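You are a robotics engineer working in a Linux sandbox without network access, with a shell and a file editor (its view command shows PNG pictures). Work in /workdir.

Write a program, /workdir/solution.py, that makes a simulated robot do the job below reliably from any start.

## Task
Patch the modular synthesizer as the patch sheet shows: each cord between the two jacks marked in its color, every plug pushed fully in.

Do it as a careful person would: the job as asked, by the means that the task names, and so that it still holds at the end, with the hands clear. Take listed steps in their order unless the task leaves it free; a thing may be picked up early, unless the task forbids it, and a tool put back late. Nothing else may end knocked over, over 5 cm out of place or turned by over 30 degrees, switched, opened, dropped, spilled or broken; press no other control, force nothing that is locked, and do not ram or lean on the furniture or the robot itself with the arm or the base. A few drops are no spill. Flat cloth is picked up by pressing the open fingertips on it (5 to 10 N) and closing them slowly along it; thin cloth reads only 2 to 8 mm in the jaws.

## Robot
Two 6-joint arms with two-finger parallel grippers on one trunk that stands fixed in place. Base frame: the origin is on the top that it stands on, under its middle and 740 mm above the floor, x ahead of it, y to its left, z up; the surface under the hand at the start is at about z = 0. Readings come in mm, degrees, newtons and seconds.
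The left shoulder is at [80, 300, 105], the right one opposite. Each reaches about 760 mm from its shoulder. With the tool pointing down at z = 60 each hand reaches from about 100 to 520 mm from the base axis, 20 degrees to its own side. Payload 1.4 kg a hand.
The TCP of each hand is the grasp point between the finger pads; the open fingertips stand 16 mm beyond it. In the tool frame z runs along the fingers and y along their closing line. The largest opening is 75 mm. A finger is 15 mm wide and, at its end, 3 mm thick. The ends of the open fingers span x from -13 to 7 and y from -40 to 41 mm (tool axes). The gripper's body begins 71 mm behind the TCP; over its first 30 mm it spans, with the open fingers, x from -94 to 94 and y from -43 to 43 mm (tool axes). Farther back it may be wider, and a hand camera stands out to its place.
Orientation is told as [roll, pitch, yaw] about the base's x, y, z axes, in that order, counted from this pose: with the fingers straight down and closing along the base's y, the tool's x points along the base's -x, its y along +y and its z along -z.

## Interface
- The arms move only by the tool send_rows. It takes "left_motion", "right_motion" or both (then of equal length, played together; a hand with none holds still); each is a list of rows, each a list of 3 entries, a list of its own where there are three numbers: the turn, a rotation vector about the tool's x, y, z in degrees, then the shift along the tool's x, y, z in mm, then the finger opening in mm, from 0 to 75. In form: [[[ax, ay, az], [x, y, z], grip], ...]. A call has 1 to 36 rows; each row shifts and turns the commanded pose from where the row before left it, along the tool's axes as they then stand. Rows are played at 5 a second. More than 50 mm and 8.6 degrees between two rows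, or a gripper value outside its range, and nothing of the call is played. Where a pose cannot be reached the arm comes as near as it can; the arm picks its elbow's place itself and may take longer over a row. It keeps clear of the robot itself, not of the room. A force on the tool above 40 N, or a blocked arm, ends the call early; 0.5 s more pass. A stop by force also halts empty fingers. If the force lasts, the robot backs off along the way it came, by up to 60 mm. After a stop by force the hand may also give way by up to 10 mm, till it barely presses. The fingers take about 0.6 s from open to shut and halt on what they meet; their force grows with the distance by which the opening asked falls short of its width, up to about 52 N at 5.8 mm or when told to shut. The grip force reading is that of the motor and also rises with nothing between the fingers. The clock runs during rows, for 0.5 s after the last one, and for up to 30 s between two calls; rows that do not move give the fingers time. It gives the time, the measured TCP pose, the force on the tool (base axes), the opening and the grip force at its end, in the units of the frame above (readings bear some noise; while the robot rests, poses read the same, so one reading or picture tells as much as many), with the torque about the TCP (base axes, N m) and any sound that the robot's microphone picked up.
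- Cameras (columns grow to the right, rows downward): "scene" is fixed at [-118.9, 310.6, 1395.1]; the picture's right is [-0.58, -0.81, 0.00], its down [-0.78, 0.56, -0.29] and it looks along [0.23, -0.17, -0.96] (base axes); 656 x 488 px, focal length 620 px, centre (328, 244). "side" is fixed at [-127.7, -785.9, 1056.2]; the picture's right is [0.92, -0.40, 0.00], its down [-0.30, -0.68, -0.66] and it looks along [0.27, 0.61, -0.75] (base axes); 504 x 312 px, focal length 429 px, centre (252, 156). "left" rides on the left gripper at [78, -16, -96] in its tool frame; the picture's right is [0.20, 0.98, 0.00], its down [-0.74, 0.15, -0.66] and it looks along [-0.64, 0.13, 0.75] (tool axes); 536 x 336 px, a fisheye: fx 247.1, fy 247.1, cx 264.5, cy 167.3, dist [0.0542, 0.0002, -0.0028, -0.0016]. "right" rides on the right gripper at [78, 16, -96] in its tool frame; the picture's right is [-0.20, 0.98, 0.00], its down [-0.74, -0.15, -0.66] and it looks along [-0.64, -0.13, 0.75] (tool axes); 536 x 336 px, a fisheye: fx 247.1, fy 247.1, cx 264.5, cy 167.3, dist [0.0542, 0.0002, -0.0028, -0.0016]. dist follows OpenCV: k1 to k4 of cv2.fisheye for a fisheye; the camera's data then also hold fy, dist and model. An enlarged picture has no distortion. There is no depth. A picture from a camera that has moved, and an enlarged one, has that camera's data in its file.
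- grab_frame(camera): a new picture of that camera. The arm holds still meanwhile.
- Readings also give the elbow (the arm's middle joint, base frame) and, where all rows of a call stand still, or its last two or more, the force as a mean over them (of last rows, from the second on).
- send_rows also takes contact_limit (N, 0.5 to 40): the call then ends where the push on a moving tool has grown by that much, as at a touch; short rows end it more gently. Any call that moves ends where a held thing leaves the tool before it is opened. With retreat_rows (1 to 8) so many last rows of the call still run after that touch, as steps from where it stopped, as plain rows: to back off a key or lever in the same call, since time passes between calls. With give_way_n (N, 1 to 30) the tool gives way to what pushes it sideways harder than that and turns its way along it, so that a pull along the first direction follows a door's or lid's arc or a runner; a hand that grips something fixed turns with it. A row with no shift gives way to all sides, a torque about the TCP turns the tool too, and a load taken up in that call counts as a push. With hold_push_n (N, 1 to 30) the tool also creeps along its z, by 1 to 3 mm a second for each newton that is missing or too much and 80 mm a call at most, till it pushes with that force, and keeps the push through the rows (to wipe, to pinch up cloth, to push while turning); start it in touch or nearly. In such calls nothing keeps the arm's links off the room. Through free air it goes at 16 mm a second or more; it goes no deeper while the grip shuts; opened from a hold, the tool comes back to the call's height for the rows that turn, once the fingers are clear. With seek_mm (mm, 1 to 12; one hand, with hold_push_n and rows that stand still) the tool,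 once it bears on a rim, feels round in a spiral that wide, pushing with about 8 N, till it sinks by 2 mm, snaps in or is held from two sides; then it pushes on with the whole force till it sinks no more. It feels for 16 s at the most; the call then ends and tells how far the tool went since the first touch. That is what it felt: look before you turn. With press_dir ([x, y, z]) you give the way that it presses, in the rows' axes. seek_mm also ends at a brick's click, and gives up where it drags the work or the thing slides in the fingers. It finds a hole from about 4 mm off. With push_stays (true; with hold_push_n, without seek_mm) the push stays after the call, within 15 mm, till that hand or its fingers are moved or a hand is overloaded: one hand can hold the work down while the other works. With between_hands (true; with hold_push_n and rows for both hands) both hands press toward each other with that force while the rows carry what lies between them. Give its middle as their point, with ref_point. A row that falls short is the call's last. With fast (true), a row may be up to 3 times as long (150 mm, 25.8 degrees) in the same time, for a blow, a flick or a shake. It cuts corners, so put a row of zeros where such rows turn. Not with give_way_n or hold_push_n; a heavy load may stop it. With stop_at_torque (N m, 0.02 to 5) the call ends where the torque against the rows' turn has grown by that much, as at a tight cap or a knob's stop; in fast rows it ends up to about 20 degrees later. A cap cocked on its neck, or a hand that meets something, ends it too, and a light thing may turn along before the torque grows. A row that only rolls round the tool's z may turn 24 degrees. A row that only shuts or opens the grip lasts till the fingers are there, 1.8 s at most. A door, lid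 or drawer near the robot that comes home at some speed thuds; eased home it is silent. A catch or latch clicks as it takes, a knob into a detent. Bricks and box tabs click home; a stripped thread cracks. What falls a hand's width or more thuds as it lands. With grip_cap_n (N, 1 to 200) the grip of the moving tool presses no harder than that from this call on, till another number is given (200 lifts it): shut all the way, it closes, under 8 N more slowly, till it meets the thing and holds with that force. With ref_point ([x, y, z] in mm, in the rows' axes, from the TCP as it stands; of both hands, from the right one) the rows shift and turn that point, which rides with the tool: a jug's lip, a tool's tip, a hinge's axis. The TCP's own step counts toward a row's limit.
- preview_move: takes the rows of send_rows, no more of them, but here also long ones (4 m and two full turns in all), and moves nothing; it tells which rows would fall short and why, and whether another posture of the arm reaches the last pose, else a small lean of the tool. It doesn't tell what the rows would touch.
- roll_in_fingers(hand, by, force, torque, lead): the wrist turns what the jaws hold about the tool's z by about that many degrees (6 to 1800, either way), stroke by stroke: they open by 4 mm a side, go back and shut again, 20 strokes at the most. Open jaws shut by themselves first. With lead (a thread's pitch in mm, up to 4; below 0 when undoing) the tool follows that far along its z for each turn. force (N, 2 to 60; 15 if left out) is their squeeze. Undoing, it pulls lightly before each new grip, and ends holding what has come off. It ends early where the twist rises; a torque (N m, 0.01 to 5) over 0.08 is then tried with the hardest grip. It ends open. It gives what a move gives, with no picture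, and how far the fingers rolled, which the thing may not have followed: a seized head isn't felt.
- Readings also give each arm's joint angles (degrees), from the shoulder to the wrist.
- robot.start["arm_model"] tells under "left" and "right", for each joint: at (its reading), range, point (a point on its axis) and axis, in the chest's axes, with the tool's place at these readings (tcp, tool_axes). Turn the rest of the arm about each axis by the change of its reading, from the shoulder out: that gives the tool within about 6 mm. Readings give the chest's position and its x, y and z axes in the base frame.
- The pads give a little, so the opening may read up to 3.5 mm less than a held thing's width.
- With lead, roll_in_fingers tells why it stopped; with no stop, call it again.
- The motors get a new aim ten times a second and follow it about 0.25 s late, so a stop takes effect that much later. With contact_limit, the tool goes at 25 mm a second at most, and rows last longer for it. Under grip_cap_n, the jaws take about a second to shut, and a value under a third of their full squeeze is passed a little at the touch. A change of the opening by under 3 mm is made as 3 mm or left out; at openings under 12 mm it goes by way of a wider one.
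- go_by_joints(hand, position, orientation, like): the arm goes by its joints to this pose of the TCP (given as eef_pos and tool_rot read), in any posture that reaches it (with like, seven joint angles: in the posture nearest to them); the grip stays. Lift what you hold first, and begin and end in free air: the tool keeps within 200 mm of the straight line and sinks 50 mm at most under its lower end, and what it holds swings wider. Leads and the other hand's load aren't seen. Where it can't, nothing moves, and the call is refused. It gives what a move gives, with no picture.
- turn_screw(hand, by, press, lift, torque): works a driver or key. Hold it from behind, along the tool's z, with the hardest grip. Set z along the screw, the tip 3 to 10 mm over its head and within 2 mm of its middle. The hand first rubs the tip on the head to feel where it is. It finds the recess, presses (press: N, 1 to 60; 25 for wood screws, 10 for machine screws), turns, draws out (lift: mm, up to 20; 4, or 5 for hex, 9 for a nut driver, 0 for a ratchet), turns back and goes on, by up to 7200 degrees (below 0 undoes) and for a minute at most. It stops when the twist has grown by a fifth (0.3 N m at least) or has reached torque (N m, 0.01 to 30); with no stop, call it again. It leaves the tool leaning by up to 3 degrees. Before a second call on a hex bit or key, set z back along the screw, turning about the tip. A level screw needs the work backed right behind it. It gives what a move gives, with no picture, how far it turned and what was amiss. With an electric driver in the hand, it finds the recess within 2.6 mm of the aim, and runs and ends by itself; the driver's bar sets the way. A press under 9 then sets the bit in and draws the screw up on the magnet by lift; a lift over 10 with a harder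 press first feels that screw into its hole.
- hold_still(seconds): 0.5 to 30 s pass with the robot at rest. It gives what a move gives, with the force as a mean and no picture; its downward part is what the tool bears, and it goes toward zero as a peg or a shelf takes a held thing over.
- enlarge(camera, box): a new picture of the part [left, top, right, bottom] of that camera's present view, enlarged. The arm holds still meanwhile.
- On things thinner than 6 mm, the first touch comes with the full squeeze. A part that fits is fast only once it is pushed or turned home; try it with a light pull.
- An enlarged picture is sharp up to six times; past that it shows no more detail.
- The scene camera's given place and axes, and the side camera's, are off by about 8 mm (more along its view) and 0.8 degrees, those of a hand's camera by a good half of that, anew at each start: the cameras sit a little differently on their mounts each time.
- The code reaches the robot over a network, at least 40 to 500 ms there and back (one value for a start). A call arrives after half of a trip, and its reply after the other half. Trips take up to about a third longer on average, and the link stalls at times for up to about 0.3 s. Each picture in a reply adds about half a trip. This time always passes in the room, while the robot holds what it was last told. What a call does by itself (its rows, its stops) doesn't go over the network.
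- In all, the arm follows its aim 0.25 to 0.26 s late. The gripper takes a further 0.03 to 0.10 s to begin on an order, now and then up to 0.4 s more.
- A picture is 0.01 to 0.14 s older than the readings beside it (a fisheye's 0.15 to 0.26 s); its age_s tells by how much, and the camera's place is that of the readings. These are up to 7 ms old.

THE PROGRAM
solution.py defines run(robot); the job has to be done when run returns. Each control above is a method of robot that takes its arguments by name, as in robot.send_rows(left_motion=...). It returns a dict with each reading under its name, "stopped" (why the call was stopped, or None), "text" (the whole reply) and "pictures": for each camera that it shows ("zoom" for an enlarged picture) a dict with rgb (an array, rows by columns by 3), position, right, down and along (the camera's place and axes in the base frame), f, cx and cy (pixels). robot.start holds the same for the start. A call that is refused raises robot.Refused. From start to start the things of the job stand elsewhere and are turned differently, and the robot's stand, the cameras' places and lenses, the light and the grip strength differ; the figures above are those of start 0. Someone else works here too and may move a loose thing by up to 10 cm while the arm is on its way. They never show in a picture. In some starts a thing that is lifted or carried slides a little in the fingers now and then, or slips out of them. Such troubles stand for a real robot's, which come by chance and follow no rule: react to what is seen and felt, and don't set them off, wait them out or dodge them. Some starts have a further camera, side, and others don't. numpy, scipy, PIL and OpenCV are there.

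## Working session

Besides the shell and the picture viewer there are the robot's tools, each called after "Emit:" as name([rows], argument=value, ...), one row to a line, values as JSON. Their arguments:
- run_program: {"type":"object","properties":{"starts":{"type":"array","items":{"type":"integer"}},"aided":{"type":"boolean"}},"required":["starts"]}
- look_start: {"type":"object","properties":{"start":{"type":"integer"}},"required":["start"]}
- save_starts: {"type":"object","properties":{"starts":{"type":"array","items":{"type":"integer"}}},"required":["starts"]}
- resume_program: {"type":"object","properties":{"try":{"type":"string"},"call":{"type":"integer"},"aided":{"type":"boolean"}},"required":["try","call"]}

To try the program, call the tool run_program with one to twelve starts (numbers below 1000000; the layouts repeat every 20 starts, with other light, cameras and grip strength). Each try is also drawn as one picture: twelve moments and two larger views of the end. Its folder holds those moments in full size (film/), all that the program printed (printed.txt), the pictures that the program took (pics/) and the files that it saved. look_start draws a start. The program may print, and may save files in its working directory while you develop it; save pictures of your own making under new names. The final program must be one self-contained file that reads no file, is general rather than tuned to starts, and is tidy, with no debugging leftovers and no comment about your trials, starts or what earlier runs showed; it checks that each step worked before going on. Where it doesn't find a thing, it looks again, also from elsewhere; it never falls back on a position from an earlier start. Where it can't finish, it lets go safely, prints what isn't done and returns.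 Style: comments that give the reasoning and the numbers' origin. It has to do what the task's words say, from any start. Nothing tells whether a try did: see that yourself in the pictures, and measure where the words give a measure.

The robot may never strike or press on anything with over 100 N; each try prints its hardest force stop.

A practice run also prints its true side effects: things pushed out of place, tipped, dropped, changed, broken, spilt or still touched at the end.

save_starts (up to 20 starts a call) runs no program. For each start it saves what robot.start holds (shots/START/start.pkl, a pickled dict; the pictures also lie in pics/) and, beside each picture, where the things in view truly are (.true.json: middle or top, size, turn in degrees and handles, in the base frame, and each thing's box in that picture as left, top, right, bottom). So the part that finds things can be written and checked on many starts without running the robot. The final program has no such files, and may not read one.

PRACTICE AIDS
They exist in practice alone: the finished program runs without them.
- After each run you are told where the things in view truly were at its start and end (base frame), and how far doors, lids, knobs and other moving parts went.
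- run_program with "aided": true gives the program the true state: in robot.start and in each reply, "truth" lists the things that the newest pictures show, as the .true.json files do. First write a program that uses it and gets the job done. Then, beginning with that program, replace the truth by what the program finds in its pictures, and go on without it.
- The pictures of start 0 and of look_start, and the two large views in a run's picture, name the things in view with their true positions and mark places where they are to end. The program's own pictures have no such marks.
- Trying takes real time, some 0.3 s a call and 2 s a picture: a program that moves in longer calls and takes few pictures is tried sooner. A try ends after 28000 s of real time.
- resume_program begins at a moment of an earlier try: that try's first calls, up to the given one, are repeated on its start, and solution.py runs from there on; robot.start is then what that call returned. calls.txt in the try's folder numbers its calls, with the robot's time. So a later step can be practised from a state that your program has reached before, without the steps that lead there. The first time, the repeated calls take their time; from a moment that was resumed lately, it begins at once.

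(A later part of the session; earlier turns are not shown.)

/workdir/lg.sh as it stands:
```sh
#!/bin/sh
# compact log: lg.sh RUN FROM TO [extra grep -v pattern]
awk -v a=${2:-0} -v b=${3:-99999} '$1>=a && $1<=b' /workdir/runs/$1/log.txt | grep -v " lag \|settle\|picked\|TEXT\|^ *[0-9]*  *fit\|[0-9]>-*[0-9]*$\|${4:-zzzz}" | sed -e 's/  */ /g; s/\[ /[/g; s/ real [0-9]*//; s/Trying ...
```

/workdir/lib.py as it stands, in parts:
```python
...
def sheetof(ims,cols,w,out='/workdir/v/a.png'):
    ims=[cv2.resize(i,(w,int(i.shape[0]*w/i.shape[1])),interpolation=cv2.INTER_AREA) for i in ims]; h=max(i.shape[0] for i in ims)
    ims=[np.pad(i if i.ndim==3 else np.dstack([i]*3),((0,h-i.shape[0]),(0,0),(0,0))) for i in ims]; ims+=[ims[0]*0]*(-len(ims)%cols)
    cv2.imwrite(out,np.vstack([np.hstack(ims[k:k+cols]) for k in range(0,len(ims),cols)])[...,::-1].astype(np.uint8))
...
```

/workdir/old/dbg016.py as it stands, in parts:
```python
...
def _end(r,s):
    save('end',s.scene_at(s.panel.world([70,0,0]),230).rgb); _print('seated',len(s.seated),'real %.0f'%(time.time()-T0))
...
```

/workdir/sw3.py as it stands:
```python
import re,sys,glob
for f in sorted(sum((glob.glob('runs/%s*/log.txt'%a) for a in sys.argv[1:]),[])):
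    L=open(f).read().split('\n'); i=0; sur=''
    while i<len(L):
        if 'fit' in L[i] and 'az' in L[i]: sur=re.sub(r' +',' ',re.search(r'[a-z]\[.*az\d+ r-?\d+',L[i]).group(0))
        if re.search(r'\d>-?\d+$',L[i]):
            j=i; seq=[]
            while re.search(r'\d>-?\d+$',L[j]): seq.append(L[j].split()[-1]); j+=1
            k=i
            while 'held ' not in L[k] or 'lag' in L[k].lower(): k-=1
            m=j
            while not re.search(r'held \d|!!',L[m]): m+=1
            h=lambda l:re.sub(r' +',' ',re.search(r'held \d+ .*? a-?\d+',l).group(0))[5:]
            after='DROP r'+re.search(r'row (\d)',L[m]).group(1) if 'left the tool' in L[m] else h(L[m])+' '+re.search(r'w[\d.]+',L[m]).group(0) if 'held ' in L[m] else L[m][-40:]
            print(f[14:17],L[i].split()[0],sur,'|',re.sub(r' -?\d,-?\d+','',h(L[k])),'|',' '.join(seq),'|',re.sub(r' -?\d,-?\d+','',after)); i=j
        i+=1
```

Emit:
run_program(starts=[802,803,804,809,810,811,813,817,818,806])

```text
start 802: the program ran to its end; ended at 2197 s after 1518 calls; force stops 0; side effects: none; picture: runs/038_start802/film.png
truly, at the start (base frame, mm): red patch cord middle [319.0, -152.0, 12.0]; red patch plug middle [192.0, -127.0, 16.0], turned -92.0 degrees; red patch plug middle [190.0, -167.0, 16.0], turned -92.0 degrees; yellow patch cord middle [339.0, 418.0, 12.0]; yellow patch plug middle [212.0, 442.0, 16.0], turned -92.0 degrees; yellow patch plug middle [211.0, 402.0, 16.0], turned -92.0 degrees; blue patch cord middle [345.0, 578.0, 12.0]; blue patch plug middle [218.0, 602.0, 16.0], turned -92.0 degrees; blue patch plug middle [216.0, 562.0, 16.0], turned -92.0 degrees; green patch cord middle [342.0, 498.0, 12.0]; green patch plug middle [215.0, 522.0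, 16.0], turned -92.0 degrees; green patch plug middle [213.0, 482.0, 16.0], turned -92.0 degrees; orange patch cord middle [316.0, -232.0, 12.0]; orange patch plug middle [189.0, -207.0, 16.0], turned -92.0 degrees; orange patch plug middle [188.0, -247.0, 16.0], turned -92.0 degrees; purple patch cord middle [322.0, -72.0, 12.0]
truly, at the end (base frame, mm): red patch cord middle [289.0, 293.0, 97.0]; red patch plug middle [213.0, 331.0, 67.0], turned -163.0 degrees; red patch plug middle [255.0, 242.0, 67.0], turned -28.0 degrees; yellow patch cord middle [251.0, 193.0, 106.0]; yellow patch plug middle [252.0, 154.0, 67.0], turned -132.0 degrees; yellow patch plug middle [211.0, 287.0, 67.0], turned -42.0 degrees; blue patch cord middle [278.0, 141.0, 102.0]; blue patch plug middle [249.0, 66.0, 67.0], turned -104.0 degrees; blue patch plug middle [209.0, 244.0, 67.0], turned -69.0 degrees; green patch cord middle [249.0, 104.0, 85.0]; green patch plug middle [248.0, 22.0, 67.0], turned -133.0 degrees; green patch plug middle [206.0, 156.0, 67.0], turned -126.0 degrees; orange patch cord middle [274.0, 198.0, 97.0]; orange patch plug middle [205.0, 112.0, 67.0], turned -77.0 degrees; orange patch plug middle [254.0, 198.0, 67.0], turned -52.0 degrees; purple patch cord middle [267.0, 129.0, 118.0]

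start 803: the program ran to its end; ended at 2449 s after 1260 calls; force stops 0; side effects: none; picture: runs/038_start803/film.png
truly, at the start (base frame, mm): red patch cord middle [384.0, -195.0, 12.0]; red patch plug middle [256.0, -175.0, 16.0], turned -90.0 degrees; red patch plug middle [256.0, -215.0, 16.0], turned -90.0 degrees; yellow patch cord middle [384.0, 375.0, 12.0]; yellow patch plug middle [256.0, 395.0, 16.0], turned -90.0 degrees; yellow patch plug middle [256.0, 355.0, 16.0], turned -90.0 degrees; blue patch cord middle [384.0, 535.0, 12.0]; blue patch plug middle [256.0, 555.0, 16.0], turned -90.0 degrees; blue patch plug middle [256.0, 515.0, 16.0], turned -90.0 degrees; green patch cord middle [384.0, 455.0, 12.0]; green patch plug middle [256.0, 475.0, 16.0], turned -90.0 degrees; green patch plug middle [256.0, 435.0, 16.0], turned -90.0 degrees; orange patch cord middle [384.0, -275.0, 12.0]; orange patch plug middle [256.0, -255.0, 16.0], turned -90.0 degrees; orange patch plug middle [256.0, -295.0, 16.0], turned -90.0 degrees; purple patch cord middle [384.0, -115.0, 12.0]
truly, at the end (base frame, mm): red patch cord middle [280.0, 228.0, 92.0]; red patch plug middle [306.0, 196.0, 67.0], turned -63.0 degrees; red patch plug middle [260.0, 284.0, 67.0], turned -46.0 degrees; yellow patch cord middle [306.0, 146.0, 103.0]; yellow patch plug middle [306.0, 108.0, 67.0], turned -132.0 degrees; yellow patch plug middle [260.0, 240.0, 67.0], turned -62.0 degrees; blue patch cord middle [341.0, 111.0, 104.0]; blue patch plug middle [306.0, 20.0, 67.0], turned -101.0 degrees; blue patch plug middle [260.0, 196.0, 67.0], turned -84.0 degrees; green patch cord middle [341.0, 45.0, 100.0]; green patch plug middle [306.0, -24.0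, 67.0], turned -103.0 degrees; green patch plug middle [260.0, 108.0, 67.0], turned -98.0 degrees; orange patch cord middle [344.0, 89.0, 115.0]; orange patch plug middle [260.0, 64.0, 67.0], turned -54.0 degrees; orange patch plug middle [306.0, 152.0, 67.0], turned -84.0 degrees; purple patch cord middle [323.0, 84.0, 127.0]

start 804: the program ran to its end; ended at 2155 s after 1393 calls; force stops 2, the hardest at 40 N; side effects: none; picture: runs/038_start804/film.png
truly, at the start (base frame, mm): red patch cord middle [370.0, -244.0, 12.0]; red patch plug middle [243.0, -221.0, 16.0], turned -91.0 degrees; red patch plug middle [242.0, -261.0, 16.0], turned -91.0 degrees; yellow patch cord middle [384.0, 326.0, 12.0]; yellow patch plug middle [257.0, 349.0, 16.0], turned -91.0 degrees; yellow patch plug middle [256.0, 309.0, 16.0], turned -91.0 degrees; blue patch cord middle [388.0, 486.0, 12.0]; blue patch plug middle [260.0, 509.0, 16.0], turned -91.0 degrees; blue patch plug middle [259.0, 469.0, 16.0], turned -91.0 degrees; green patch cord middle [386.0, 406.0, 12.0]; green patch plug middle [259.0, 429.0, 16.0], turned -91.0 degrees; green patch plug middle [258.0, 389.0, 16.0], turned -91.0 degrees; orange patch cord middle [368.0, -324.0, 12.0]; orange patch plug middle [241.0, -301.0, 16.0], turned -91.0 degrees; orange patch plug middle [240.0, -341.0, 16.0], turned -91.0 degrees; purple patch cord middle [372.0, -164.0, 12.0]
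truly, at the end (base frame, mm): red patch cord middle [302.0, 198.0, 87.0]; red patch plug middle [258.0, 238.0, 67.0], turned -65.0 degrees; red patch plug middle [302.0, 149.0, 67.0], turned -43.0 degrees; yellow patch cord middle [323.0, 102.0, 102.0]; yellow patch plug middle [300.0, 61.0, 67.0], turned -129.0 degrees; yellow patch plug middle [257.0, 194.0, 67.0], turned -73.0 degrees; blue patch cord middle [285.0, 30.0, 100.0]; blue patch plug middle [298.0, -27.0, 67.0], turned -107.0 degrees; blue patch plug middle [256.0, 150.0, 67.0], turned -109.0 degrees; green patch cord middle [250.0, -39.0, 91.0]; green patch plug middle [297.0, -71.0, 67.0], turned 175.0 degrees; green patch plug middle [254.0, 62.0, 67.0], turned -84.0 degrees; orange patch cord middle [319.0, 112.0, 102.0]; orange patch plug middle [253.0, 18.0, 67.0], turned -80.0 degrees; orange patch plug middle [301.0, 105.0, 67.0], turned -50.0 degrees; purple patch cord middle [319.0, 39.0, 126.0]

start 809: the program ran to its end; ended at 2321 s after 1502 calls; force stops 0; side effects: none; picture: runs/038_start809/film.png
truly, at the start (base frame, mm): red patch cord middle [360.0, -198.0, 12.0]; red patch plug middle [233.0, -173.0, 16.0], turned -92.0 degrees; red patch plug middle [231.0, -213.0, 16.0], turned -92.0 degrees; yellow patch cord middle [383.0, 372.0, 12.0]; yellow patch plug middle [255.0, 396.0, 16.0], turned -92.0 degrees; yellow patch plug middle [254.0, 357.0, 16.0], turned -92.0 degrees; blue patch cord middle [389.0, 531.0, 12.0]; blue patch plug middle [262.0, 556.0, 16.0], turned -92.0 degrees; blue patch plug middle [260.0, 516.0, 16.0], turned -92.0 degrees; green patch cord middle [386.0, 452.0, 12.0]; green patch plug middle [258.0, 476.0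, 16.0], turned -92.0 degrees; green patch plug middle [257.0, 437.0, 16.0], turned -92.0 degrees; orange patch cord middle [357.0, -278.0, 12.0]; orange patch plug middle [230.0, -253.0, 16.0], turned -92.0 degrees; orange patch plug middle [228.0, -293.0, 16.0], turned -92.0 degrees; purple patch cord middle [363.0, -118.0, 12.0]
truly, at the end (base frame, mm): red patch cord middle [276.0, 216.0, 90.0]; red patch plug middle [255.0, 286.0, 67.0], turned -45.0 degrees; red patch plug middle [298.0, 196.0, 68.0], turned 24.0 degrees; yellow patch cord middle [315.0, 138.0, 101.0]; yellow patch plug middle [294.0, 108.0, 67.0], turned -98.0 degrees; yellow patch plug middle [254.0, 241.0, 67.0], turned -80.0 degrees; blue patch cord middle [336.0, 107.0, 104.0]; blue patch plug middle [291.0, 20.0, 67.0], turned -162.0 degrees; blue patch plug middle [252.0, 198.0, 67.0], turned -108.0 degrees; green patch cord middle [241.0, 8.0, 91.0]; green patch plug middle [289.0, -24.0, 67.0], turned -136.0 degrees; green patch plug middle [248.0, 110.0, 67.0], turned -80.0 degrees; orange patch cord middle [321.0, 134.0, 106.0]; orange patch plug middle [247.0, 66.0, 67.0], turned -83.0 degrees; orange patch plug middle [296.0, 152.0, 67.0], turned -57.0 degrees; purple patch cord middle [309.0, 90.0, 116.0]

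start 810: the program ran to its end; ended at 2651 s after 1694 calls; force stops 0; side effects: none; picture: runs/038_start810/film.png
truly, at the start (base frame, mm): red patch cord middle [360.0, -204.0, 12.0]; red patch plug middle [232.0, -180.0, 16.0], turned -92.0 degrees; red patch plug middle [231.0, -220.0, 16.0], turned -92.0 degrees; yellow patch cord middle [376.0, 366.0, 12.0]; yellow patch plug middle [249.0, 390.0, 16.0], turned -92.0 degrees; yellow patch plug middle [247.0, 350.0, 16.0], turned -92.0 degrees; blue patch cord middle [381.0, 526.0, 12.0]; blue patch plug middle [253.0, 550.0, 16.0], turned -92.0 degrees; blue patch plug middle [252.0, 510.0, 16.0], turned -92.0 degrees; green patch cord middle [378.0, 447.0, 12.0]; green patch plug middle [251.0, 470.0, 16.0], turned -92.0 degrees; green patch plug middle [250.0, 430.0, 16.0], turned -92.0 degrees; orange patch cord middle [358.0, -283.0, 12.0]; orange patch plug middle [230.0, -260.0, 16.0], turned -92.0 degrees; orange patch plug middle [229.0, -300.0, 16.0], turned -92.0 degrees; purple patch cord middle [362.0, -123.0, 12.0]
truly, at the end (base frame, mm): red patch cord middle [301.0, 247.0, 83.0]; red patch plug middle [250.0, 278.0, 67.0], turned -52.0 degrees; red patch plug middle [294.0, 189.0, 67.0], turned 37.0 degrees; yellow patch cord middle [308.0, 133.0, 105.0]; yellow patch plug middle [291.0, 101.0, 67.0], turned -101.0 degrees; yellow patch plug middle [249.0, 234.0, 67.0], turned -65.0 degrees; blue patch cord middle [321.0, 95.0, 92.0]; blue patch plug middle [289.0, 13.0, 67.0], turned -159.0 degrees; blue patch plug middle [247.0, 190.0, 67.0], turned -77.0 degrees; green patch cord middle [240.0, 3.0, 86.0]; green patch plug middle [288.0, -31.0,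 67.0], turned -160.0 degrees; green patch plug middle [246.0, 102.0, 67.0], turned -83.0 degrees; orange patch cord middle [317.0, 125.0, 102.0]; orange patch plug middle [244.0, 58.0, 67.0], turned -71.0 degrees; orange patch plug middle [292.0, 145.0, 67.0], turned -53.0 degrees; purple patch cord middle [303.0, 88.0, 134.0]

start 811: the program ran to its end; ended at 2311 s after 1446 calls; force stops 1, the hardest at 40 N; side effects: none; picture: runs/038_start811/film.png
truly, at the start (base frame, mm): red patch cord middle [384.0, -95.0, 12.0]; red patch plug middle [256.0, -75.0, 16.0], turned -90.0 degrees; red patch plug middle [256.0, -115.0, 16.0], turned -90.0 degrees; yellow patch cord middle [384.0, 475.0, 12.0]; yellow patch plug middle [256.0, 495.0, 16.0], turned -90.0 degrees; yellow patch plug middle [256.0, 455.0, 16.0], turned -90.0 degrees; blue patch cord middle [384.0, 635.0, 12.0]; blue patch plug middle [256.0, 655.0, 16.0], turned -90.0 degrees; blue patch plug middle [256.0, 615.0, 16.0], turned -90.0 degrees; green patch cord middle [384.0, 555.0, 12.0]; green patch plug middle [256.0, 575.0, 16.0], turned -90.0 degrees; green patch plug middle [256.0, 535.0, 16.0], turned -90.0 degrees; orange patch cord middle [384.0, -175.0, 12.0]; orange patch plug middle [256.0, -155.0, 16.0], turned -90.0 degrees; orange patch plug middle [256.0, -195.0, 16.0], turned -90.0 degrees; purple patch cord middle [384.0, -15.0, 12.0]
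truly, at the end (base frame, mm): red patch cord middle [333.0, 374.0, 98.0]; red patch plug middle [306.0, 296.0, 67.0], turned -75.0 degrees; red patch plug middle [260.0, 384.0, 67.0], turned -133.0 degrees; yellow patch cord middle [336.0, 265.0, 103.0]; yellow patch plug middle [306.0, 208.0, 67.0], turned -120.0 degrees; yellow patch plug middle [260.0, 340.0, 67.0], turned -7.0 degrees; blue patch cord middle [345.0, 211.0, 110.0]; blue patch plug middle [306.0, 120.0, 67.0], turned -104.0 degrees; blue patch plug middle [260.0, 296.0, 67.0], turned -76.0 degrees; green patch cord middle [263.0, 121.0, 89.0]; green patch plug middle [306.0, 76.0, 67.0], turned -134.0 degrees; green patch plug middle [260.0, 208.0, 67.0], turned 25.0 degrees; orange patch cord middle [324.0, 241.0, 106.0]; orange patch plug middle [260.0, 164.0, 67.0], turned -24.0 degrees; orange patch plug middle [306.0, 252.0, 67.0], turned -50.0 degrees; purple patch cord middle [320.0, 194.0, 112.0]

start 813: the program ran to its end; ended at 2584 s after 1494 calls; force stops 3, the hardest at 40 N; side effects: none; picture: runs/038_start813/film.png
truly, at the start (base frame, mm): red patch cord middle [371.0, -244.0, 12.0]; red patch plug middle [243.0, -227.0, 16.0], turned -89.0 degrees; red patch plug middle [244.0, -267.0, 16.0], turned -89.0 degrees; yellow patch cord middle [357.0, 326.0, 12.0]; yellow patch plug middle [228.0, 343.0, 16.0], turned -89.0 degrees; yellow patch plug middle [229.0, 303.0, 16.0], turned -89.0 degrees; blue patch cord middle [353.0, 486.0, 12.0]; blue patch plug middle [224.0, 503.0, 16.0], turned -89.0 degrees; blue patch plug middle [225.0, 463.0, 16.0], turned -89.0 degrees; green patch cord middle [355.0, 407.0, 12.0]; green patch plug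 middle [226.0, 423.0, 16.0], turned -89.0 degrees; green patch plug middle [227.0, 383.0, 16.0], turned -89.0 degrees; orange patch cord middle [373.0, -323.0, 12.0]; orange patch plug middle [245.0, -307.0, 16.0], turned -89.0 degrees; orange patch plug middle [246.0, -347.0, 16.0], turned -89.0 degrees; purple patch cord middle [369.0, -163.0, 12.0]
truly, at the end (base frame, mm): red patch cord middle [250.0, 175.0, 86.0]; red patch plug middle [232.0, 232.0, 67.0], turned -51.0 degrees; red patch plug middle [277.0, 144.0, 67.0], turned 27.0 degrees; yellow patch cord middle [287.0, 95.0, 104.0]; yellow patch plug middle [276.0, 56.0, 67.0], turned -97.0 degrees; yellow patch plug middle [232.0, 188.0, 67.0], turned -83.0 degrees; blue patch cord middle [306.0, 50.0, 99.0]; blue patch plug middle [276.0, -32.0, 67.0], turned -131.0 degrees; blue patch plug middle [231.0, 144.0, 67.0], turned -98.0 degrees; green patch cord middle [236.0, -49.0, 92.0]; green patch plug middle [276.0, -76.0, 67.0], turned -124.0 degrees; green patch plug middle [231.0, 56.0, 67.0], turned -99.0 degrees; orange patch cord middle [292.0, 106.0, 99.0]; orange patch plug middle [230.0, 12.0, 67.0], turned -43.0 degrees; orange patch plug middle [277.0, 100.0, 67.0], turned -69.0 degrees; purple patch cord middle [286.0, 51.0, 130.0]

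start 817: the program ran to its end; ended at 2780 s after 1757 calls; force stops 0; side effects: none; picture: runs/038_start817/film.png
truly, at the start (base frame, mm): red patch cord middle [356.0, -251.0, 12.0]; red patch plug middle [228.0, -227.0, 16.0], turned -92.0 degrees; red patch plug middle [227.0, -267.0, 16.0], turned -92.0 degrees; yellow patch cord middle [373.0, 319.0, 12.0]; yellow patch plug middle [246.0, 343.0, 16.0], turned -92.0 degrees; yellow patch plug middle [244.0, 303.0, 16.0], turned -92.0 degrees; blue patch cord middle [378.0, 479.0, 12.0]; blue patch plug middle [251.0, 503.0, 16.0], turned -92.0 degrees; blue patch plug middle [249.0, 463.0, 16.0], turned -92.0 degrees; green patch cord middle [376.0, 399.0, 12.0]; green patch plug middle [248.0, 423.0, 16.0], turned -92.0 degrees; green patch plug middle [247.0, 383.0, 16.0], turned -92.0 degrees; orange patch cord middle [353.0, -330.0, 12.0]; orange patch plug middle [226.0, -307.0, 16.0], turned -92.0 degrees; orange patch plug middle [224.0, -347.0, 16.0], turned -92.0 degrees; purple patch cord middle [358.0, -171.0, 12.0]
truly, at the end (base frame, mm): red patch cord middle [260.0, 157.0, 87.0]; red patch plug middle [233.0, 227.0, 67.0], turned -158.0 degrees; red patch plug middle [280.0, 139.0, 67.0], turned -21.0 degrees; yellow patch cord middle [242.0, 68.0, 92.0]; yellow patch plug middle [281.0, 51.0, 67.0], turned -103.0 degrees; yellow patch plug middle [234.0, 183.0, 67.0], turned -113.0 degrees; blue patch cord middle [314.0, 57.0, 117.0]; blue patch plug middle [281.0, -37.0, 67.0], turned -71.0 degrees; blue patch plug middle [234.0, 139.0, 67.0], turned -106.0 degrees; green patch cord middle [230.0, -52.0, 90.0]; green patch plug middle [282.0, -81.0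, 67.0], turned -133.0 degrees; green patch plug middle [235.0, 51.0, 67.0], turned -122.0 degrees; orange patch cord middle [318.0, 66.0, 100.0]; orange patch plug middle [235.0, 7.0, 67.0], turned -103.0 degrees; orange patch plug middle [280.0, 95.0, 67.0], turned -71.0 degrees; purple patch cord middle [295.0, 35.0, 112.0]

start 818: the program ran to its end; ended at 2869 s after 1630 calls; force stops 1, the hardest at 40 N; side effects: none; picture: runs/038_start818/film.png
truly, at the start (base frame, mm): red patch cord middle [365.0, -144.0, 12.0]; red patch plug middle [237.0, -123.0, 16.0], turned -90.0 degrees; red patch plug middle [237.0, -162.0, 16.0], turned -90.0 degrees; yellow patch cord middle [370.0, 426.0, 12.0]; yellow patch plug middle [242.0, 447.0, 16.0], turned -90.0 degrees; yellow patch plug middle [242.0, 407.0, 16.0], turned -90.0 degrees; blue patch cord middle [371.0, 586.0, 12.0]; blue patch plug middle [243.0, 607.0, 16.0], turned -90.0 degrees; blue patch plug middle [243.0, 567.0, 16.0], turned -90.0 degrees; green patch cord middle [371.0, 507.0, 12.0]; green patch plug middle [243.0, 527.0, 16.0], turned -90.0 degrees; green patch plug middle [242.0, 487.0, 16.0], turned -90.0 degrees; orange patch cord middle [364.0, -224.0, 12.0]; orange patch plug middle [236.0, -203.0, 16.0], turned -90.0 degrees; orange patch plug middle [236.0, -243.0, 16.0], turned -90.0 degrees; purple patch cord middle [366.0, -64.0, 12.0]
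truly, at the end (base frame, mm): red patch cord middle [320.0, 314.0, 94.0]; red patch plug middle [290.0, 248.0, 67.0], turned -52.0 degrees; red patch plug middle [245.0, 336.0, 67.0], turned -97.0 degrees; yellow patch cord middle [318.0, 212.0, 98.0]; yellow patch plug middle [289.0, 160.0, 67.0], turned -136.0 degrees; yellow patch plug middle [245.0, 292.0, 67.0], turned -28.0 degrees; blue patch cord middle [321.0, 145.0, 108.0]; blue patch plug middle [289.0, 72.0, 67.0], turned -156.0 degrees; blue patch plug middle [244.0, 248.0, 67.0], turned -57.0 degrees; green patch cord middle [333.0, 103.0, 105.0]; green patch plug middle [288.0, 28.0, 67.0], turned -135.0 degrees; green patch plug middle [243.0, 160.0, 67.0], turned -96.0 degrees; orange patch cord middle [280.0, 201.0, 104.0]; orange patch plug middle [243.0, 117.0, 67.0], turned -42.0 degrees; orange patch plug middle [290.0, 204.0, 67.0], turned -52.0 degrees; purple patch cord middle [303.0, 143.0, 118.0]

start 806: the program ran to its end; ended at 2332 s after 1514 calls; force stops 2, the hardest at 40 N; side effects: none; picture: runs/038_start806/film.png
truly, at the start (base frame, mm): red patch cord middle [363.0, -241.0, 12.0]; red patch plug middle [235.0, -220.0, 16.0], turned -90.0 degrees; red patch plug middle [235.0, -260.0, 16.0], turned -90.0 degrees; yellow patch cord middle [366.0, 329.0, 12.0]; yellow patch plug middle [238.0, 350.0, 16.0], turned -90.0 degrees; yellow patch plug middle [238.0, 310.0, 16.0], turned -90.0 degrees; blue patch cord middle [367.0, 489.0, 12.0]; blue patch plug middle [239.0, 510.0, 16.0], turned -90.0 degrees; blue patch plug middle [239.0, 470.0, 16.0], turned -90.0 degrees; green patch cord middle [366.0, 410.0, 12.0]; green patch plug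 middle [238.0, 430.0, 16.0], turned -90.0 degrees; green patch plug middle [238.0, 390.0, 16.0], turned -90.0 degrees; orange patch cord middle [363.0, -321.0, 12.0]; orange patch plug middle [235.0, -300.0, 16.0], turned -90.0 degrees; orange patch plug middle [235.0, -340.0, 16.0], turned -90.0 degrees; purple patch cord middle [364.0, -161.0, 12.0]
truly, at the end (base frame, mm): red patch cord middle [277.0, 203.0, 91.0]; red patch plug middle [242.0, 239.0, 67.0], turned -22.0 degrees; red patch plug middle [287.0, 151.0, 67.0], turned -19.0 degrees; yellow patch cord middle [286.0, 102.0, 106.0]; yellow patch plug middle [287.0, 63.0, 67.0], turned -98.0 degrees; yellow patch plug middle [242.0, 195.0, 67.0], turned -67.0 degrees; blue patch cord middle [315.0, 61.0, 113.0]; blue patch plug middle [287.0, -25.0, 67.0], turned -72.0 degrees; blue patch plug middle [241.0, 151.0, 67.0], turned -108.0 degrees; green patch cord middle [253.0, -50.0, 96.0]; green patch plug middle [286.0, -69.0, 67.0], turned -123.0 degrees; green patch plug middle [241.0, 63.0, 67.0], turned -125.0 degrees; orange patch cord middle [308.0, 101.0, 108.0]; orange patch plug middle [241.0, 19.0, 67.0], turned -112.0 degrees; orange patch plug middle [287.0, 107.0, 67.0], turned -89.0 degrees; purple patch cord middle [298.0, 50.0, 130.0]
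```

```bash
cd /workdir; for s in 802 803 804 806 809 810 811 813 817 818; do echo == $s; grep -h '!!\|CRASH\|REDO\|DRAW\|END\|missed\|heard\|PANEL' runs/038_start$s/log.txt | cut -c1-140; done; python3 sw3.py 038 > sw.txt; python3 sw4.py
```

```text
== 802
 249    missed: the plug did not find back jack 7
1024 !! Trying again: the green plug was not taken as it should be. 51
1077 !! Trying again: the green plug was not taken as it should be. 55
2196 !! All cords are patched and all plugs are home. 131
2196 END seated 12 previews 171 real 2602
== 803
1886    missed: the plug has slid in the fingers
2447 !! All cords are patched and all plugs are home. 121
2447 END seated 12 previews 43 real 2722
== 804
 923 !! Trying again: the left arm stopped (stopped in row 5 (left hand): the held thing left the tool; the commanded pose is now the measur
1832 !! Trying again: the purple plug was not taken as it should be. 108
2154 !! All cords are patched and all plugs are home. 133
2154 END seated 12 previews 48 real 2561
== 806
 949 !! Trying again: the green plug has turned in the fingers. 51
1044 !! Trying again: the left arm stopped (stopped in row 3 (left hand): the held thing left the tool; the commanded pose is now the measur
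1191    missed: the plug did not find back jack 8
1288    REDO 15
2332 !! All cords are patched and all plugs are home. 138
2332 END seated 12 previews 96 real 2766
== 809
 241 !! Trying again: the red plug was not taken as it should be. 11
 296 !! Trying again: the red plug was not taken as it should be. 15
 355 !! Trying again: the red plug was not taken as it should be. 19
 370  DRAW OUT red
1707 !! Trying again: the blue plug has turned in the fingers. 103
1795 !! Trying again: the blue plug has turned in the fingers. 110
2320 !! All cords are patched and all plugs are home. 147
2320 END seated 12 previews 72 real 2723
== 810
 236 !! Trying again: the red plug cannot be taken like this. 10
1062 !! Trying again: the plug did not come out of back jack 8. 57
1204    REDO 15
1810    missed: the tip is not where it was seen
1833    missed: the plug has slid in the fingers
1846 !! Trying again: the blue plug has turned in the fingers. 104
1931 !! Trying again: the left arm stopped (stopped in row 4 (left hand): the held thing left the tool; the commanded pose is now the measur
1996 !! Trying again: the left arm stopped (stopped in row 4 (left hand): the held thing left the tool; the commanded pose is now the measur
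2008  DRAW OUT blue
2033    heard  pop
2178 !! Trying again: the left arm stopped (stopped in row 4 (left hand): the held thing left the tool; the commanded pose is now the measur
2651 !! All cords are patched and all plugs are home. 164
2651 END seated 12 previews 76 real 3121
== 811
1526    missed: the plug did not find front jack 7
2310 !! All cords are patched and all plugs are home. 127
2310 END seated 12 previews 111 real 2669
== 813
 253    missed: the plug did not find back jack 7
 478    missed: the plug did not find back jack 3
1161 !! Trying again: the left arm stopped (stopped in row 5 (left hand): the held thing left the tool; the commanded pose is now the measur
1181   PANEL MOVED [235.   78.7  61. ]
1339    REDO 15
1402 !! Trying again: the plug is not home in back jack 8. 62
2051 !! Trying again: the blue plug has turned in the fingers. 100
2583 !! All cords are patched and all plugs are home. 139
2583 END seated 12 previews 71 real 2973
== 817
 357    missed: the plug did not find back jack 3
 556    REDO 0
 612    missed: the plug did not go into front jack 1
 643   PANEL MOVED [240.   69.9  61. ]
 643    missed: the synthesizer has moved
 735    missed: the plug did not find front jack 1
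 818 !! Trying again: the plug is not home in front jack 1. 29
 893    heard  pop
 897    REDO 0
1410 !! Trying again: the left arm stopped (stopped in row 4 (left hand): the held thing left the tool; the commanded pose is now the measur
1575    missed: the plug did not go into back jack 8
1677    missed: the plug did not find back jack 8
2779 !! All cords are patched and all plugs are home. 150
2779 END seated 12 previews 111 real 3375
== 818
 820    missed: the plug did not go into back jack 5
1850 !! Trying again: the left arm stopped (stopped in row 5 (left hand): the held thing left the tool; the commanded pose is now the measur
1944 !! Trying again: the right arm stopped (stopped in row 4 (right hand): the held thing left the tool; the commanded pose is now the meas
2001 !! Trying again: the blue plug was not taken as it should be. 100
2016  DRAW OUT blue
2073    heard  pop
2256 !! Trying again: the left arm stopped (stopped in row 4 (left hand): the held thing left the tool; the commanded pose is now the measur
2493    missed: the plug has slid in the fingers
2868 !! All cords are patched and all plugs are home. 148
2868 END seated 12 previews 149 real 3250
137
DROP 804 x-1 z10 a14 marg 2.3 rz 7.3 F2.9 last 12
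DROP 806 x-2 z12 a22 marg 1.2 rz 7.9 F3.6 last 0
DROP 810 x-2 z14 a26 marg 0.4 rz 9.2 F3.8 last 6
DROP 810 x-1 z11 a33 marg 5.8 rz 5.0 F2.4 last 6
DROP 810 x-3 z14 a29 marg 0.1 rz 8.7 F2.6 last 17
DROP 813 x-3 z10 a-1 marg -2.7 rz 10.2 F3.0 last 4
DROP 817 x0 z7 a12 marg 5.6 rz 4.7 F3.9 last 10
DROP 818 x0 z7 a10 marg 5.2 rz 5.1 F2.7 last 7
DROP 818 x5 z14 a35 marg 9.6 rz 7.7 F1.9 last 11
DROP 818 x-1 z11 a26 marg 4.1 rz 6.2 F2.4 last 2
marg -20 -2 8 drops 1 Fmax 2.2 a 66+-4 end [-5.9 18.1] a0 13 over80 0
marg -2 0 15 drops 0 Fmax 2.2 a 66+-3 end [-5.1 17.7] a0 11 over80 0
marg 0 2 19 drops 3 Fmax 2.2 a 67+-2 end [-5.  15.2] a0 22 over80 0
marg 2 4 38 drops 1 Fmax 2.0 a 68+-4 end [-4.4 14.5] a0 18 over80 1
marg 4 6 34 drops 4 Fmax 2.1 a 69+-4 end [-3.9 13.2] a0 18 over80 0
marg 6 9 13 drops 0 Fmax 2.7 a 68+-3 end [-3.4 13.1] a0 20 over80 0
marg 9 30 10 drops 1 Fmax 3.1 a 72+-7 end [-1.6 10.8] a0 21 over80 2
z 2 4 1 drops 0 Fmax 2.7 a 64+-0 end [-1.  6.] over80 0
z 4 6 5 drops 0 Fmax 3.3 a 72+-12 end [-3.6  9.6] over80 2
z 6 8 11 drops 2 Fmax 2.8 a 69+-3 end [-3.1 10.3] over80 0
z 8 10 27 drops 0 Fmax 2.3 a 68+-3 end [-4. 13.] over80 0
z 10 12 45 drops 4 Fmax 2.2 a 68+-3 end [-4.1 14.6] over80 1
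z 12 30 47 drops 4 Fmax 2.0 a 67+-3 end [-4.9 17. ] over80 0
x -6 -4 1 drops 0 Fmax 1.5 a 74+-0 end [-7. 17.] over80 0
x -4 -2 14 drops 2 Fmax 2.2 a 64+-4 end [-6.2 15.6] over80 0
x -2 0 62 drops 5 Fmax 2.0 a 68+-3 end [-4.9 14.3] over80 1
x 0 9 59 drops 3 Fmax 2.5 a 69+-4 end [-3.1 14.3] over80 2
```

```bash
cd /workdir; python3 - <<'E'
from lib import *
ims=[cv2.imread(sorted(glob.glob('/workdir/runs/038_start%d/d*_end.jpg'%s))[-1])[...,::-1] for s in (802,803,804,806,809,810,811,813,817,818)]
sheetof(ims,4,480)
E
```

```text
(no output)
```

View /workdir/v/a.png

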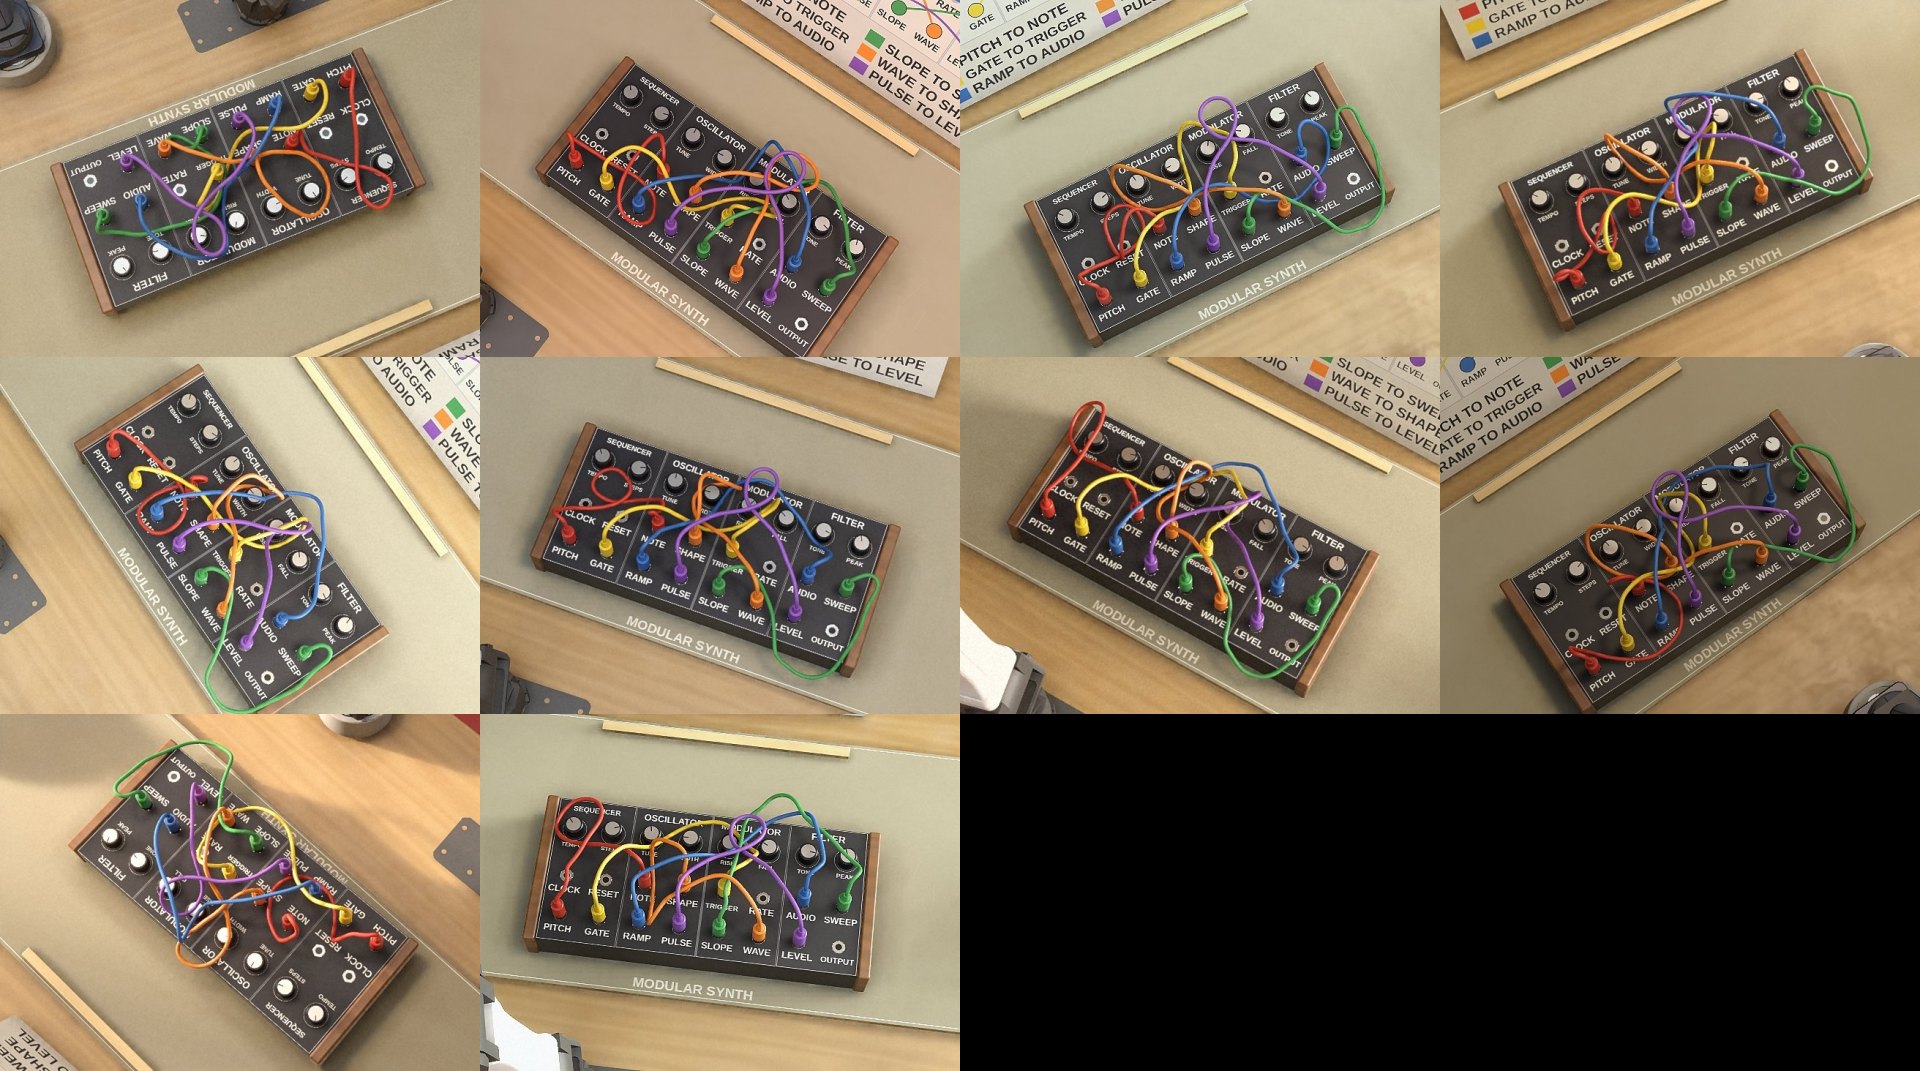

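```bash
cd /workdir; F='s/close [0-9]* [^|]*/close/g; s/|LAG \[[^|]*//g; s/\(|close[ 0-9]*\)\{3,\}/|closeN/g'; x(){ echo "-- $1"; sh lg.sh 038_start$1 $2 $3 | sed "$F" | cut -c1-${4:-520}; }; x 809 100 620; x 809 1600 1950; x 802 170 330; x 802 960 1200;  x 806 850 1400 700; x 810 170 420; x 810 940 1300 700; x 810 1700 2400 700
```

```text
-- 809
|floor 0.3 z26.0 e0.6 [-0.7 0.2]|held 4 [-2 11] a29|held 5 [-1 11] a25|held 6 [-4 13] a67 T[]/1|enter 14|b0|t1.9|t9.0|e 16.6|az 180
201  8 11/11 r[35 -282 -45] az225 z9|pick l|floor -5.6 z30.9 e9.6 [0.3 -1.7]|!! the red plug was not taken as it should be 11
257  12 11/11 r[34 -283 -45] az222 z9|pick l|floor -3.4 z28.5 e7.3 [1.1 -1.8]|!! the red plug was not taken as it should be 15
311  16 11/11 r[34 -284 -45] az221 z9|pick l|floor -6.8 z31.0 e6.2 [-1.1 -2.4]|!! the red plug was not taken as it should be 19
370  20 11/11 r[31 -285 -45] az223 z9|DRAW OUT red|reach 14|back 11.5 21|took l [-1 7] az 180|LAG held [0.2 3.2 2.4 -5.4 0.2 0.5]|held 22 [0 6] a65 s0.32 a67 T[]/2|enter 0|no bearings|b0|t0.4|t10.6|e 16.9|az 230|Pn4 30.1 snap F12,20,20,4|b0|SEATED 0
487  25 11/11 r[54 363 -45] az116 z12|pick l|floor 4.2 z29.9 e0.4 [0.9 0.2]|held 28 [-1 12] a22 s0.30 a27|held 29 [-2 12] a21 s0.32 a22|held 30 [-6 16] a65 T[]/3|enter 10|b0|t2.1|t10.0|e 17.2|az 190|Pn4 29.8 snap F18,18,19,3|b0|SEATED 10
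611  33 10/10 y[10 225 -45] az177 z6 y[10 265 -45] az178 z6|pick l
-- 809
|Pn4 29.6 snap F13,22,20,3|b0|SEATED 2
1616  95 3/3 b[85 288 -45] az86 z8|pick l|floor 8.5 z28.1 e0.3 [-0.5 -0.6]|held 98 [-1 4] a25|held 99 [1 3] a26|held 100 [4 1] a18 s0.30 a26|LAG held [0.1 1.5 2.1 4.2 1.7 -3.8]|LAG held [-0.6 -0.6 2.1 4.1 1.7 -3.7]|held 101 [-5 0] a32 T[]/38|held 102 [-16 -7] a32|!! the blue plug has turned in the fingers 103|lay left b[10 260 -45] az180 r0
1736  104 3/3 b[41 265 -45] az197 z10|pick l|floor 0.3 z27.1 e0.5 [-2.2 -0.5]|held 107 [-3 10] a28|held 108 [-2 10] a24|held 109 [-5 12] a65 T[]/1|!! the blue plug has turned in the fingers 110|lay left b[10 300 -45] az180 r0
1822  111 3/3 b[11 307 -45] az205 z10|pick l|floor 0.1 z27.0 e0.7 [-0.2 -1 ]|held 114 [1 10] a32|held 115 [1 10] a32|held 116 [-4 15] a66 T[]/0|enter 14|b0|t1.2|t10.6|e 18.8|az 180|Pn3 29.2 snap F19,21,2|b0|SEATED 14
1936  119 2/2 p[10 -225 -45] az179 z6 p[4 -259 -45] az176 z6|pick r
-- 802
|held 6 [-4 14] a67 T[]/1|enter 14|b0|t0.8|t1.5|t1.3|t1.6|t1.4|t1.5|t1.5|missed: the plug did not find back jack 7|held 8 [-4 13] a67 s0.30 a67 T[]/0|enter 14|b0|t0.9|t10.2|e 18.2|az 181
304  10 11/11 r[94 -279 -45] az260 z11|pick r
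-- 802
|t1.1|t11.0|e 17.6|az 200
988  48 7/7 g[160 185 -45] az76 z9|pick l|floor -4.7 z31.8 e1.4 [0.6 0.8]|!! the green plug was not taken as it should be 51
1040  52 7/7 g[158 186 -45] az83 z9|pick l|floor 0.8 z27.5 e1.2 [0.5 -1.8]|!! the green plug was not taken as it should be 55
1089  56 7/7 g[159 253 -45] az79 z11|pick l|floor 0.5 z24.2 e0.6 [-1.9 -0.2]|held 59 [2 10] a-11|held 60 [3 9] a-12|held 61 [-3 17] a67 T[]/1|enter 15|back -1.0 62|t0.3|t1.2|t8.7|e 17.3|az 180
-- 806
|held 44 [-6 13] a67 T[]/1|enter 2|b0|t1.2|t9.2|e 17.1|az 180
902  46 7/7 g[93 287 -45] az115 z10|pick l|floor 2.1 z26.1 e0.8 [-1.7 0.3]|held 49 [0 9] a10|held 50 [-3 6] a9|!! the green plug has turned in the fingers 51|lay left g[10 260 -45] az180 r0
978  52 7/7 g[14 256 -45] az188 z11|pick l|floor -0.8 z28.2 e1.1 [-1 0.2]|held 55 [-1 11] a23|held 56 [-2 12] a22|!! in row 3 (left hand): the held thing left the tool
1058  58 7/7 g[200 -74 -45] az95 z8|pick r|floor 6.0 z24.1 e3.3 [0.1 0.5]|held 61 [2 11] a31 s0.31 a37|held 62 [1 12] a30|held 63 [-3 16] a63 T[]/4|enter 15|b0|t1.0|t2.0|t1.6|t2.1|t1.7|t2.7|t3.4|missed: the plug did not find back jack 8|held 65 [-3 16] a22 T[]/45|held 66 [-1 14] a19|held 67 [-5 19] a61 T[]/6|enter 15|b0|t1.9|t10.1|e 17.9|az 180|Pn7 20.3 F23,25,27,27,30,31,4|took r [-6 9] a68 s0.00 az 180|REDO 15|enter 15|back -1.75 69|t3.9|t2.0|t1.7|t1.7|t9.8|e 9.7|e 18.3|az 219|Pn3 30.0 snap F21,25|b0|SEATED 15
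1384  71 6/6|reach 2|back 12.5 72
-- 810
|back -1.75 7|t0.9|t9.8|e 18.0|az 180
207  8 11/11 r[47 -273 -45] az222 z10|pick l|!! the red plug cannot be taken like this 10
249  11 11/11 r[45 -271 -42] az218 z11|pick r|floor 3.0 z26.9 e1.4 [-0.6 -0.5]|held 14 [-1 9] a12 s0.33 a23|held 15 [-2 11] a14|held 16 [-5 13] a67 T[]/6|enter 3|b0|t1.2|t10.2|e 18.2|az 230
368  18 10/10|reach 14|back 11.75 19|took l [-3 5] az 180|enter 0|b0|t1.2
-- 810
|floor 8.9 z30.3 e-0.1 [1.1 -0.4]|held 52 [0 1] a20|held 53 [2 5] a22|held 54 [2 5] a23 s0.32 a22|held 55 [-4 10] a67 T[]/0|enter 15|b0|t1.2|t8.0|e 16.9|az 180|Pn7 17.7 F22,24,27,28,29,30,4|!! the plug did not come out of back jack 8 57
1075  58 6/6|reach 2|back 11.75 59|took l [-3 6] az 181|enter 4|back 2.0 60|t0.6|t9.0|e 17.6|az 180|Pn3 29.9 snap F16,18,3|b0|SEATED 4
1160  62 6/6|reach 15|back 12.25 63|Pn7 20.2 F22,25,27,27,29,30,4|took r [-4 7] az 210|REDO 15|enter 15|no bearings|back 1.5 64|t-0.1|t1.2|t2.2|t1.9|t9.0|e 17.5|az 150|Pn4 30.4 snap F22,22,21,2|no bearings|b0|SEATED 15
1288  66 6/6 o[9 -425 -45] az178 z10 o[9 -386 -45] az182 z9|pick r
-- 810
|b0|SEATED 2
1711  93 3/3 b[78 283 -45] az80 z11|pick l|floor 9.7 z25.4 e-0.1 [-0.5 -0.6]|held 96 [-2 4] a26|floor 2.1 z23.2 e0.3 [0.5 3.6]|held 97 [-2 3] a26|held 98 [-1 2] a27|held 99 [-1 6] a64 T[]/6|enter 14|b0|t9.1|missed: the tip is not where it was seen|held 101 [0 3] a82 T[]/15|enter 14|back -8.0 102|missed: the plug has slid in the fingers|held 103 [-2 -1] a79 T[]/13|!! the blue plug has turned in the fingers 104|lay left b[10 260 -45] az160 r0
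1877  105 3/3 b[-2 229 -45] az227 z11|pick l|floor -3.8 z31.0 e0.6 [-0.7 -0.3]|held 108 [-3 13] a30 s0.34 a27|held 109 [-2 14] a26 s0.33 a30|!! in row 4 (left hand): the held thing left the tool
1943  111 3/3 b[186 141 -45] az165 z11|pick l|floor -4.3 z35.4 e1.2 [-0.8 1.1]|held 114 [-1 11] a31|held 115 [-1 11] a33|!! in row 4 (left hand): the held thing left the tool
2008  117 3/3 b[191 68 -45] az164 z10|DRAW OUT blue|reach 2|b0|heard pop|took l [-2 5] az 180|held 119 [-2 4] a66 s0.31 a67 T[]/1|enter 2|b0|t1.0|t9.8|e 17.0|az 180|Pn3 29.7 snap F13,19,3|b0|SEATED 2
2121  122 3/3 b[85 296 -45] az151 z10|pick l|floor -0.1 z28.1 e0.6 [-0.1 0.3]|held 125 [-1 11] a25|held 126 [-3 14] a29|!! in row 4 (left hand): the held thing left the tool
2189  128 3/3 b[253 58 -45] az113 z10|pick l|floor -2.2 z32.2 e1.2 [0.4 0.1]|held 131 [1 11] a-6|held 132 [1 12] a-6|held 133 [-4 17] a66 T[]/0|enter 14|b0|t0.7|t9.1|e 17.7|az 180|Pn3 30.1 snap F18,19,0|b0|SEATED 14
2319  136 2/2 p[9 -225 -45] az183 z9 p[9 -270 -45] az182 z9|pick r|floor 0.1 z28.2 e1.0 [-1.8 0.4]|held 139 [-2 12] a25 s0.31 a26|held 140 [-2 12] a24 s0.32 a25|held 141 [-6 17] a65 T[]/2|enter 6|b0|t2.3
```

```bash
cd /workdir; grep 'DROP\|w0\.\|w[0-9]\.' sw.txt | cut -c1-200; echo; awk -F'|' '{print $4}' sw.txt | grep -o 'a-\?[0-9]*' | tr -d a | sort -n | uniq -c | tr '\n' ';'
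```

```text
804 914 g[ 85 250 -42] az145 r-11 | 50 [-1 10] a14 | 1.5>32 2.2>30 2.9>23 2.9>16 2.9>12 | DROP r5
806 1034 g[ 10 256 -43] az188 r-5 | 56 [-2 12] a22 | 1.5>31 2.2>30 2.9>27 3.6>12 2.9>4 2.8>0 | DROP r3
810 1923 b[ -4 228 -43] az226 r-3 | 109 [-2 14] a26 | 1.5>25 2.2>22 2.9>20 3.6>14 3.8>6 | DROP r4
810 1988 b[178 137 -39] az144 r-2 | 115 [-1 11] a33 | 1.5>21 1.1>16 1.4>12 2.0>8 2.4>6 | DROP r4
810 2172 b[ 86 297 -42] az149 r-2 | 126 [-3 14] a29 | 1.5>27 2.2>22 2.6>17 | DROP r4
813 1149 g[106 265 -43] az126 r-10 | 51 [-3 10] a-1 | 1.5>37 1.8>31 2.0>26 2.3>20 2.5>13 2.6>8 3.0>4 | DROP r5
817 1397 g[ 94 278 -44] az121 r-11 | 61 [0 7] a12 | 1.5>33 1.7>24 1.4>20 1.9>17 2.6>16 3.3>13 3.9>10 | DROP r4
818 1836 b[128 277 -44] az100 r-9 | 88 [0 7] a10 | 1.5>34 1.7>25 1.3>20 1.7>15 2.1>12 2.7>7 | DROP r5
818 1938 b[ 164 -117 -43] az109 r-14 | 95 [ 5 14] a35 | 1.5>21 1.7>15 1.9>11 | DROP r4
818 2246 b[ 54 343 -44] az140 r-4 | 110 [-1 11] a26 | 1.5>24 1.6>17 1.6>13 2.0>8 2.4>2 | DROP r4

      1 32;      1 53;      1 59;      1 60;      1 61;      2 62;      3 63;      6 64;     10 65;     13 66;     28 67;     20 68;      7 69;     12 70;      5 71;      5 72;      2 73;      4 74;      1 75;      1 77;      1 79;      1 84;      1 85;
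```

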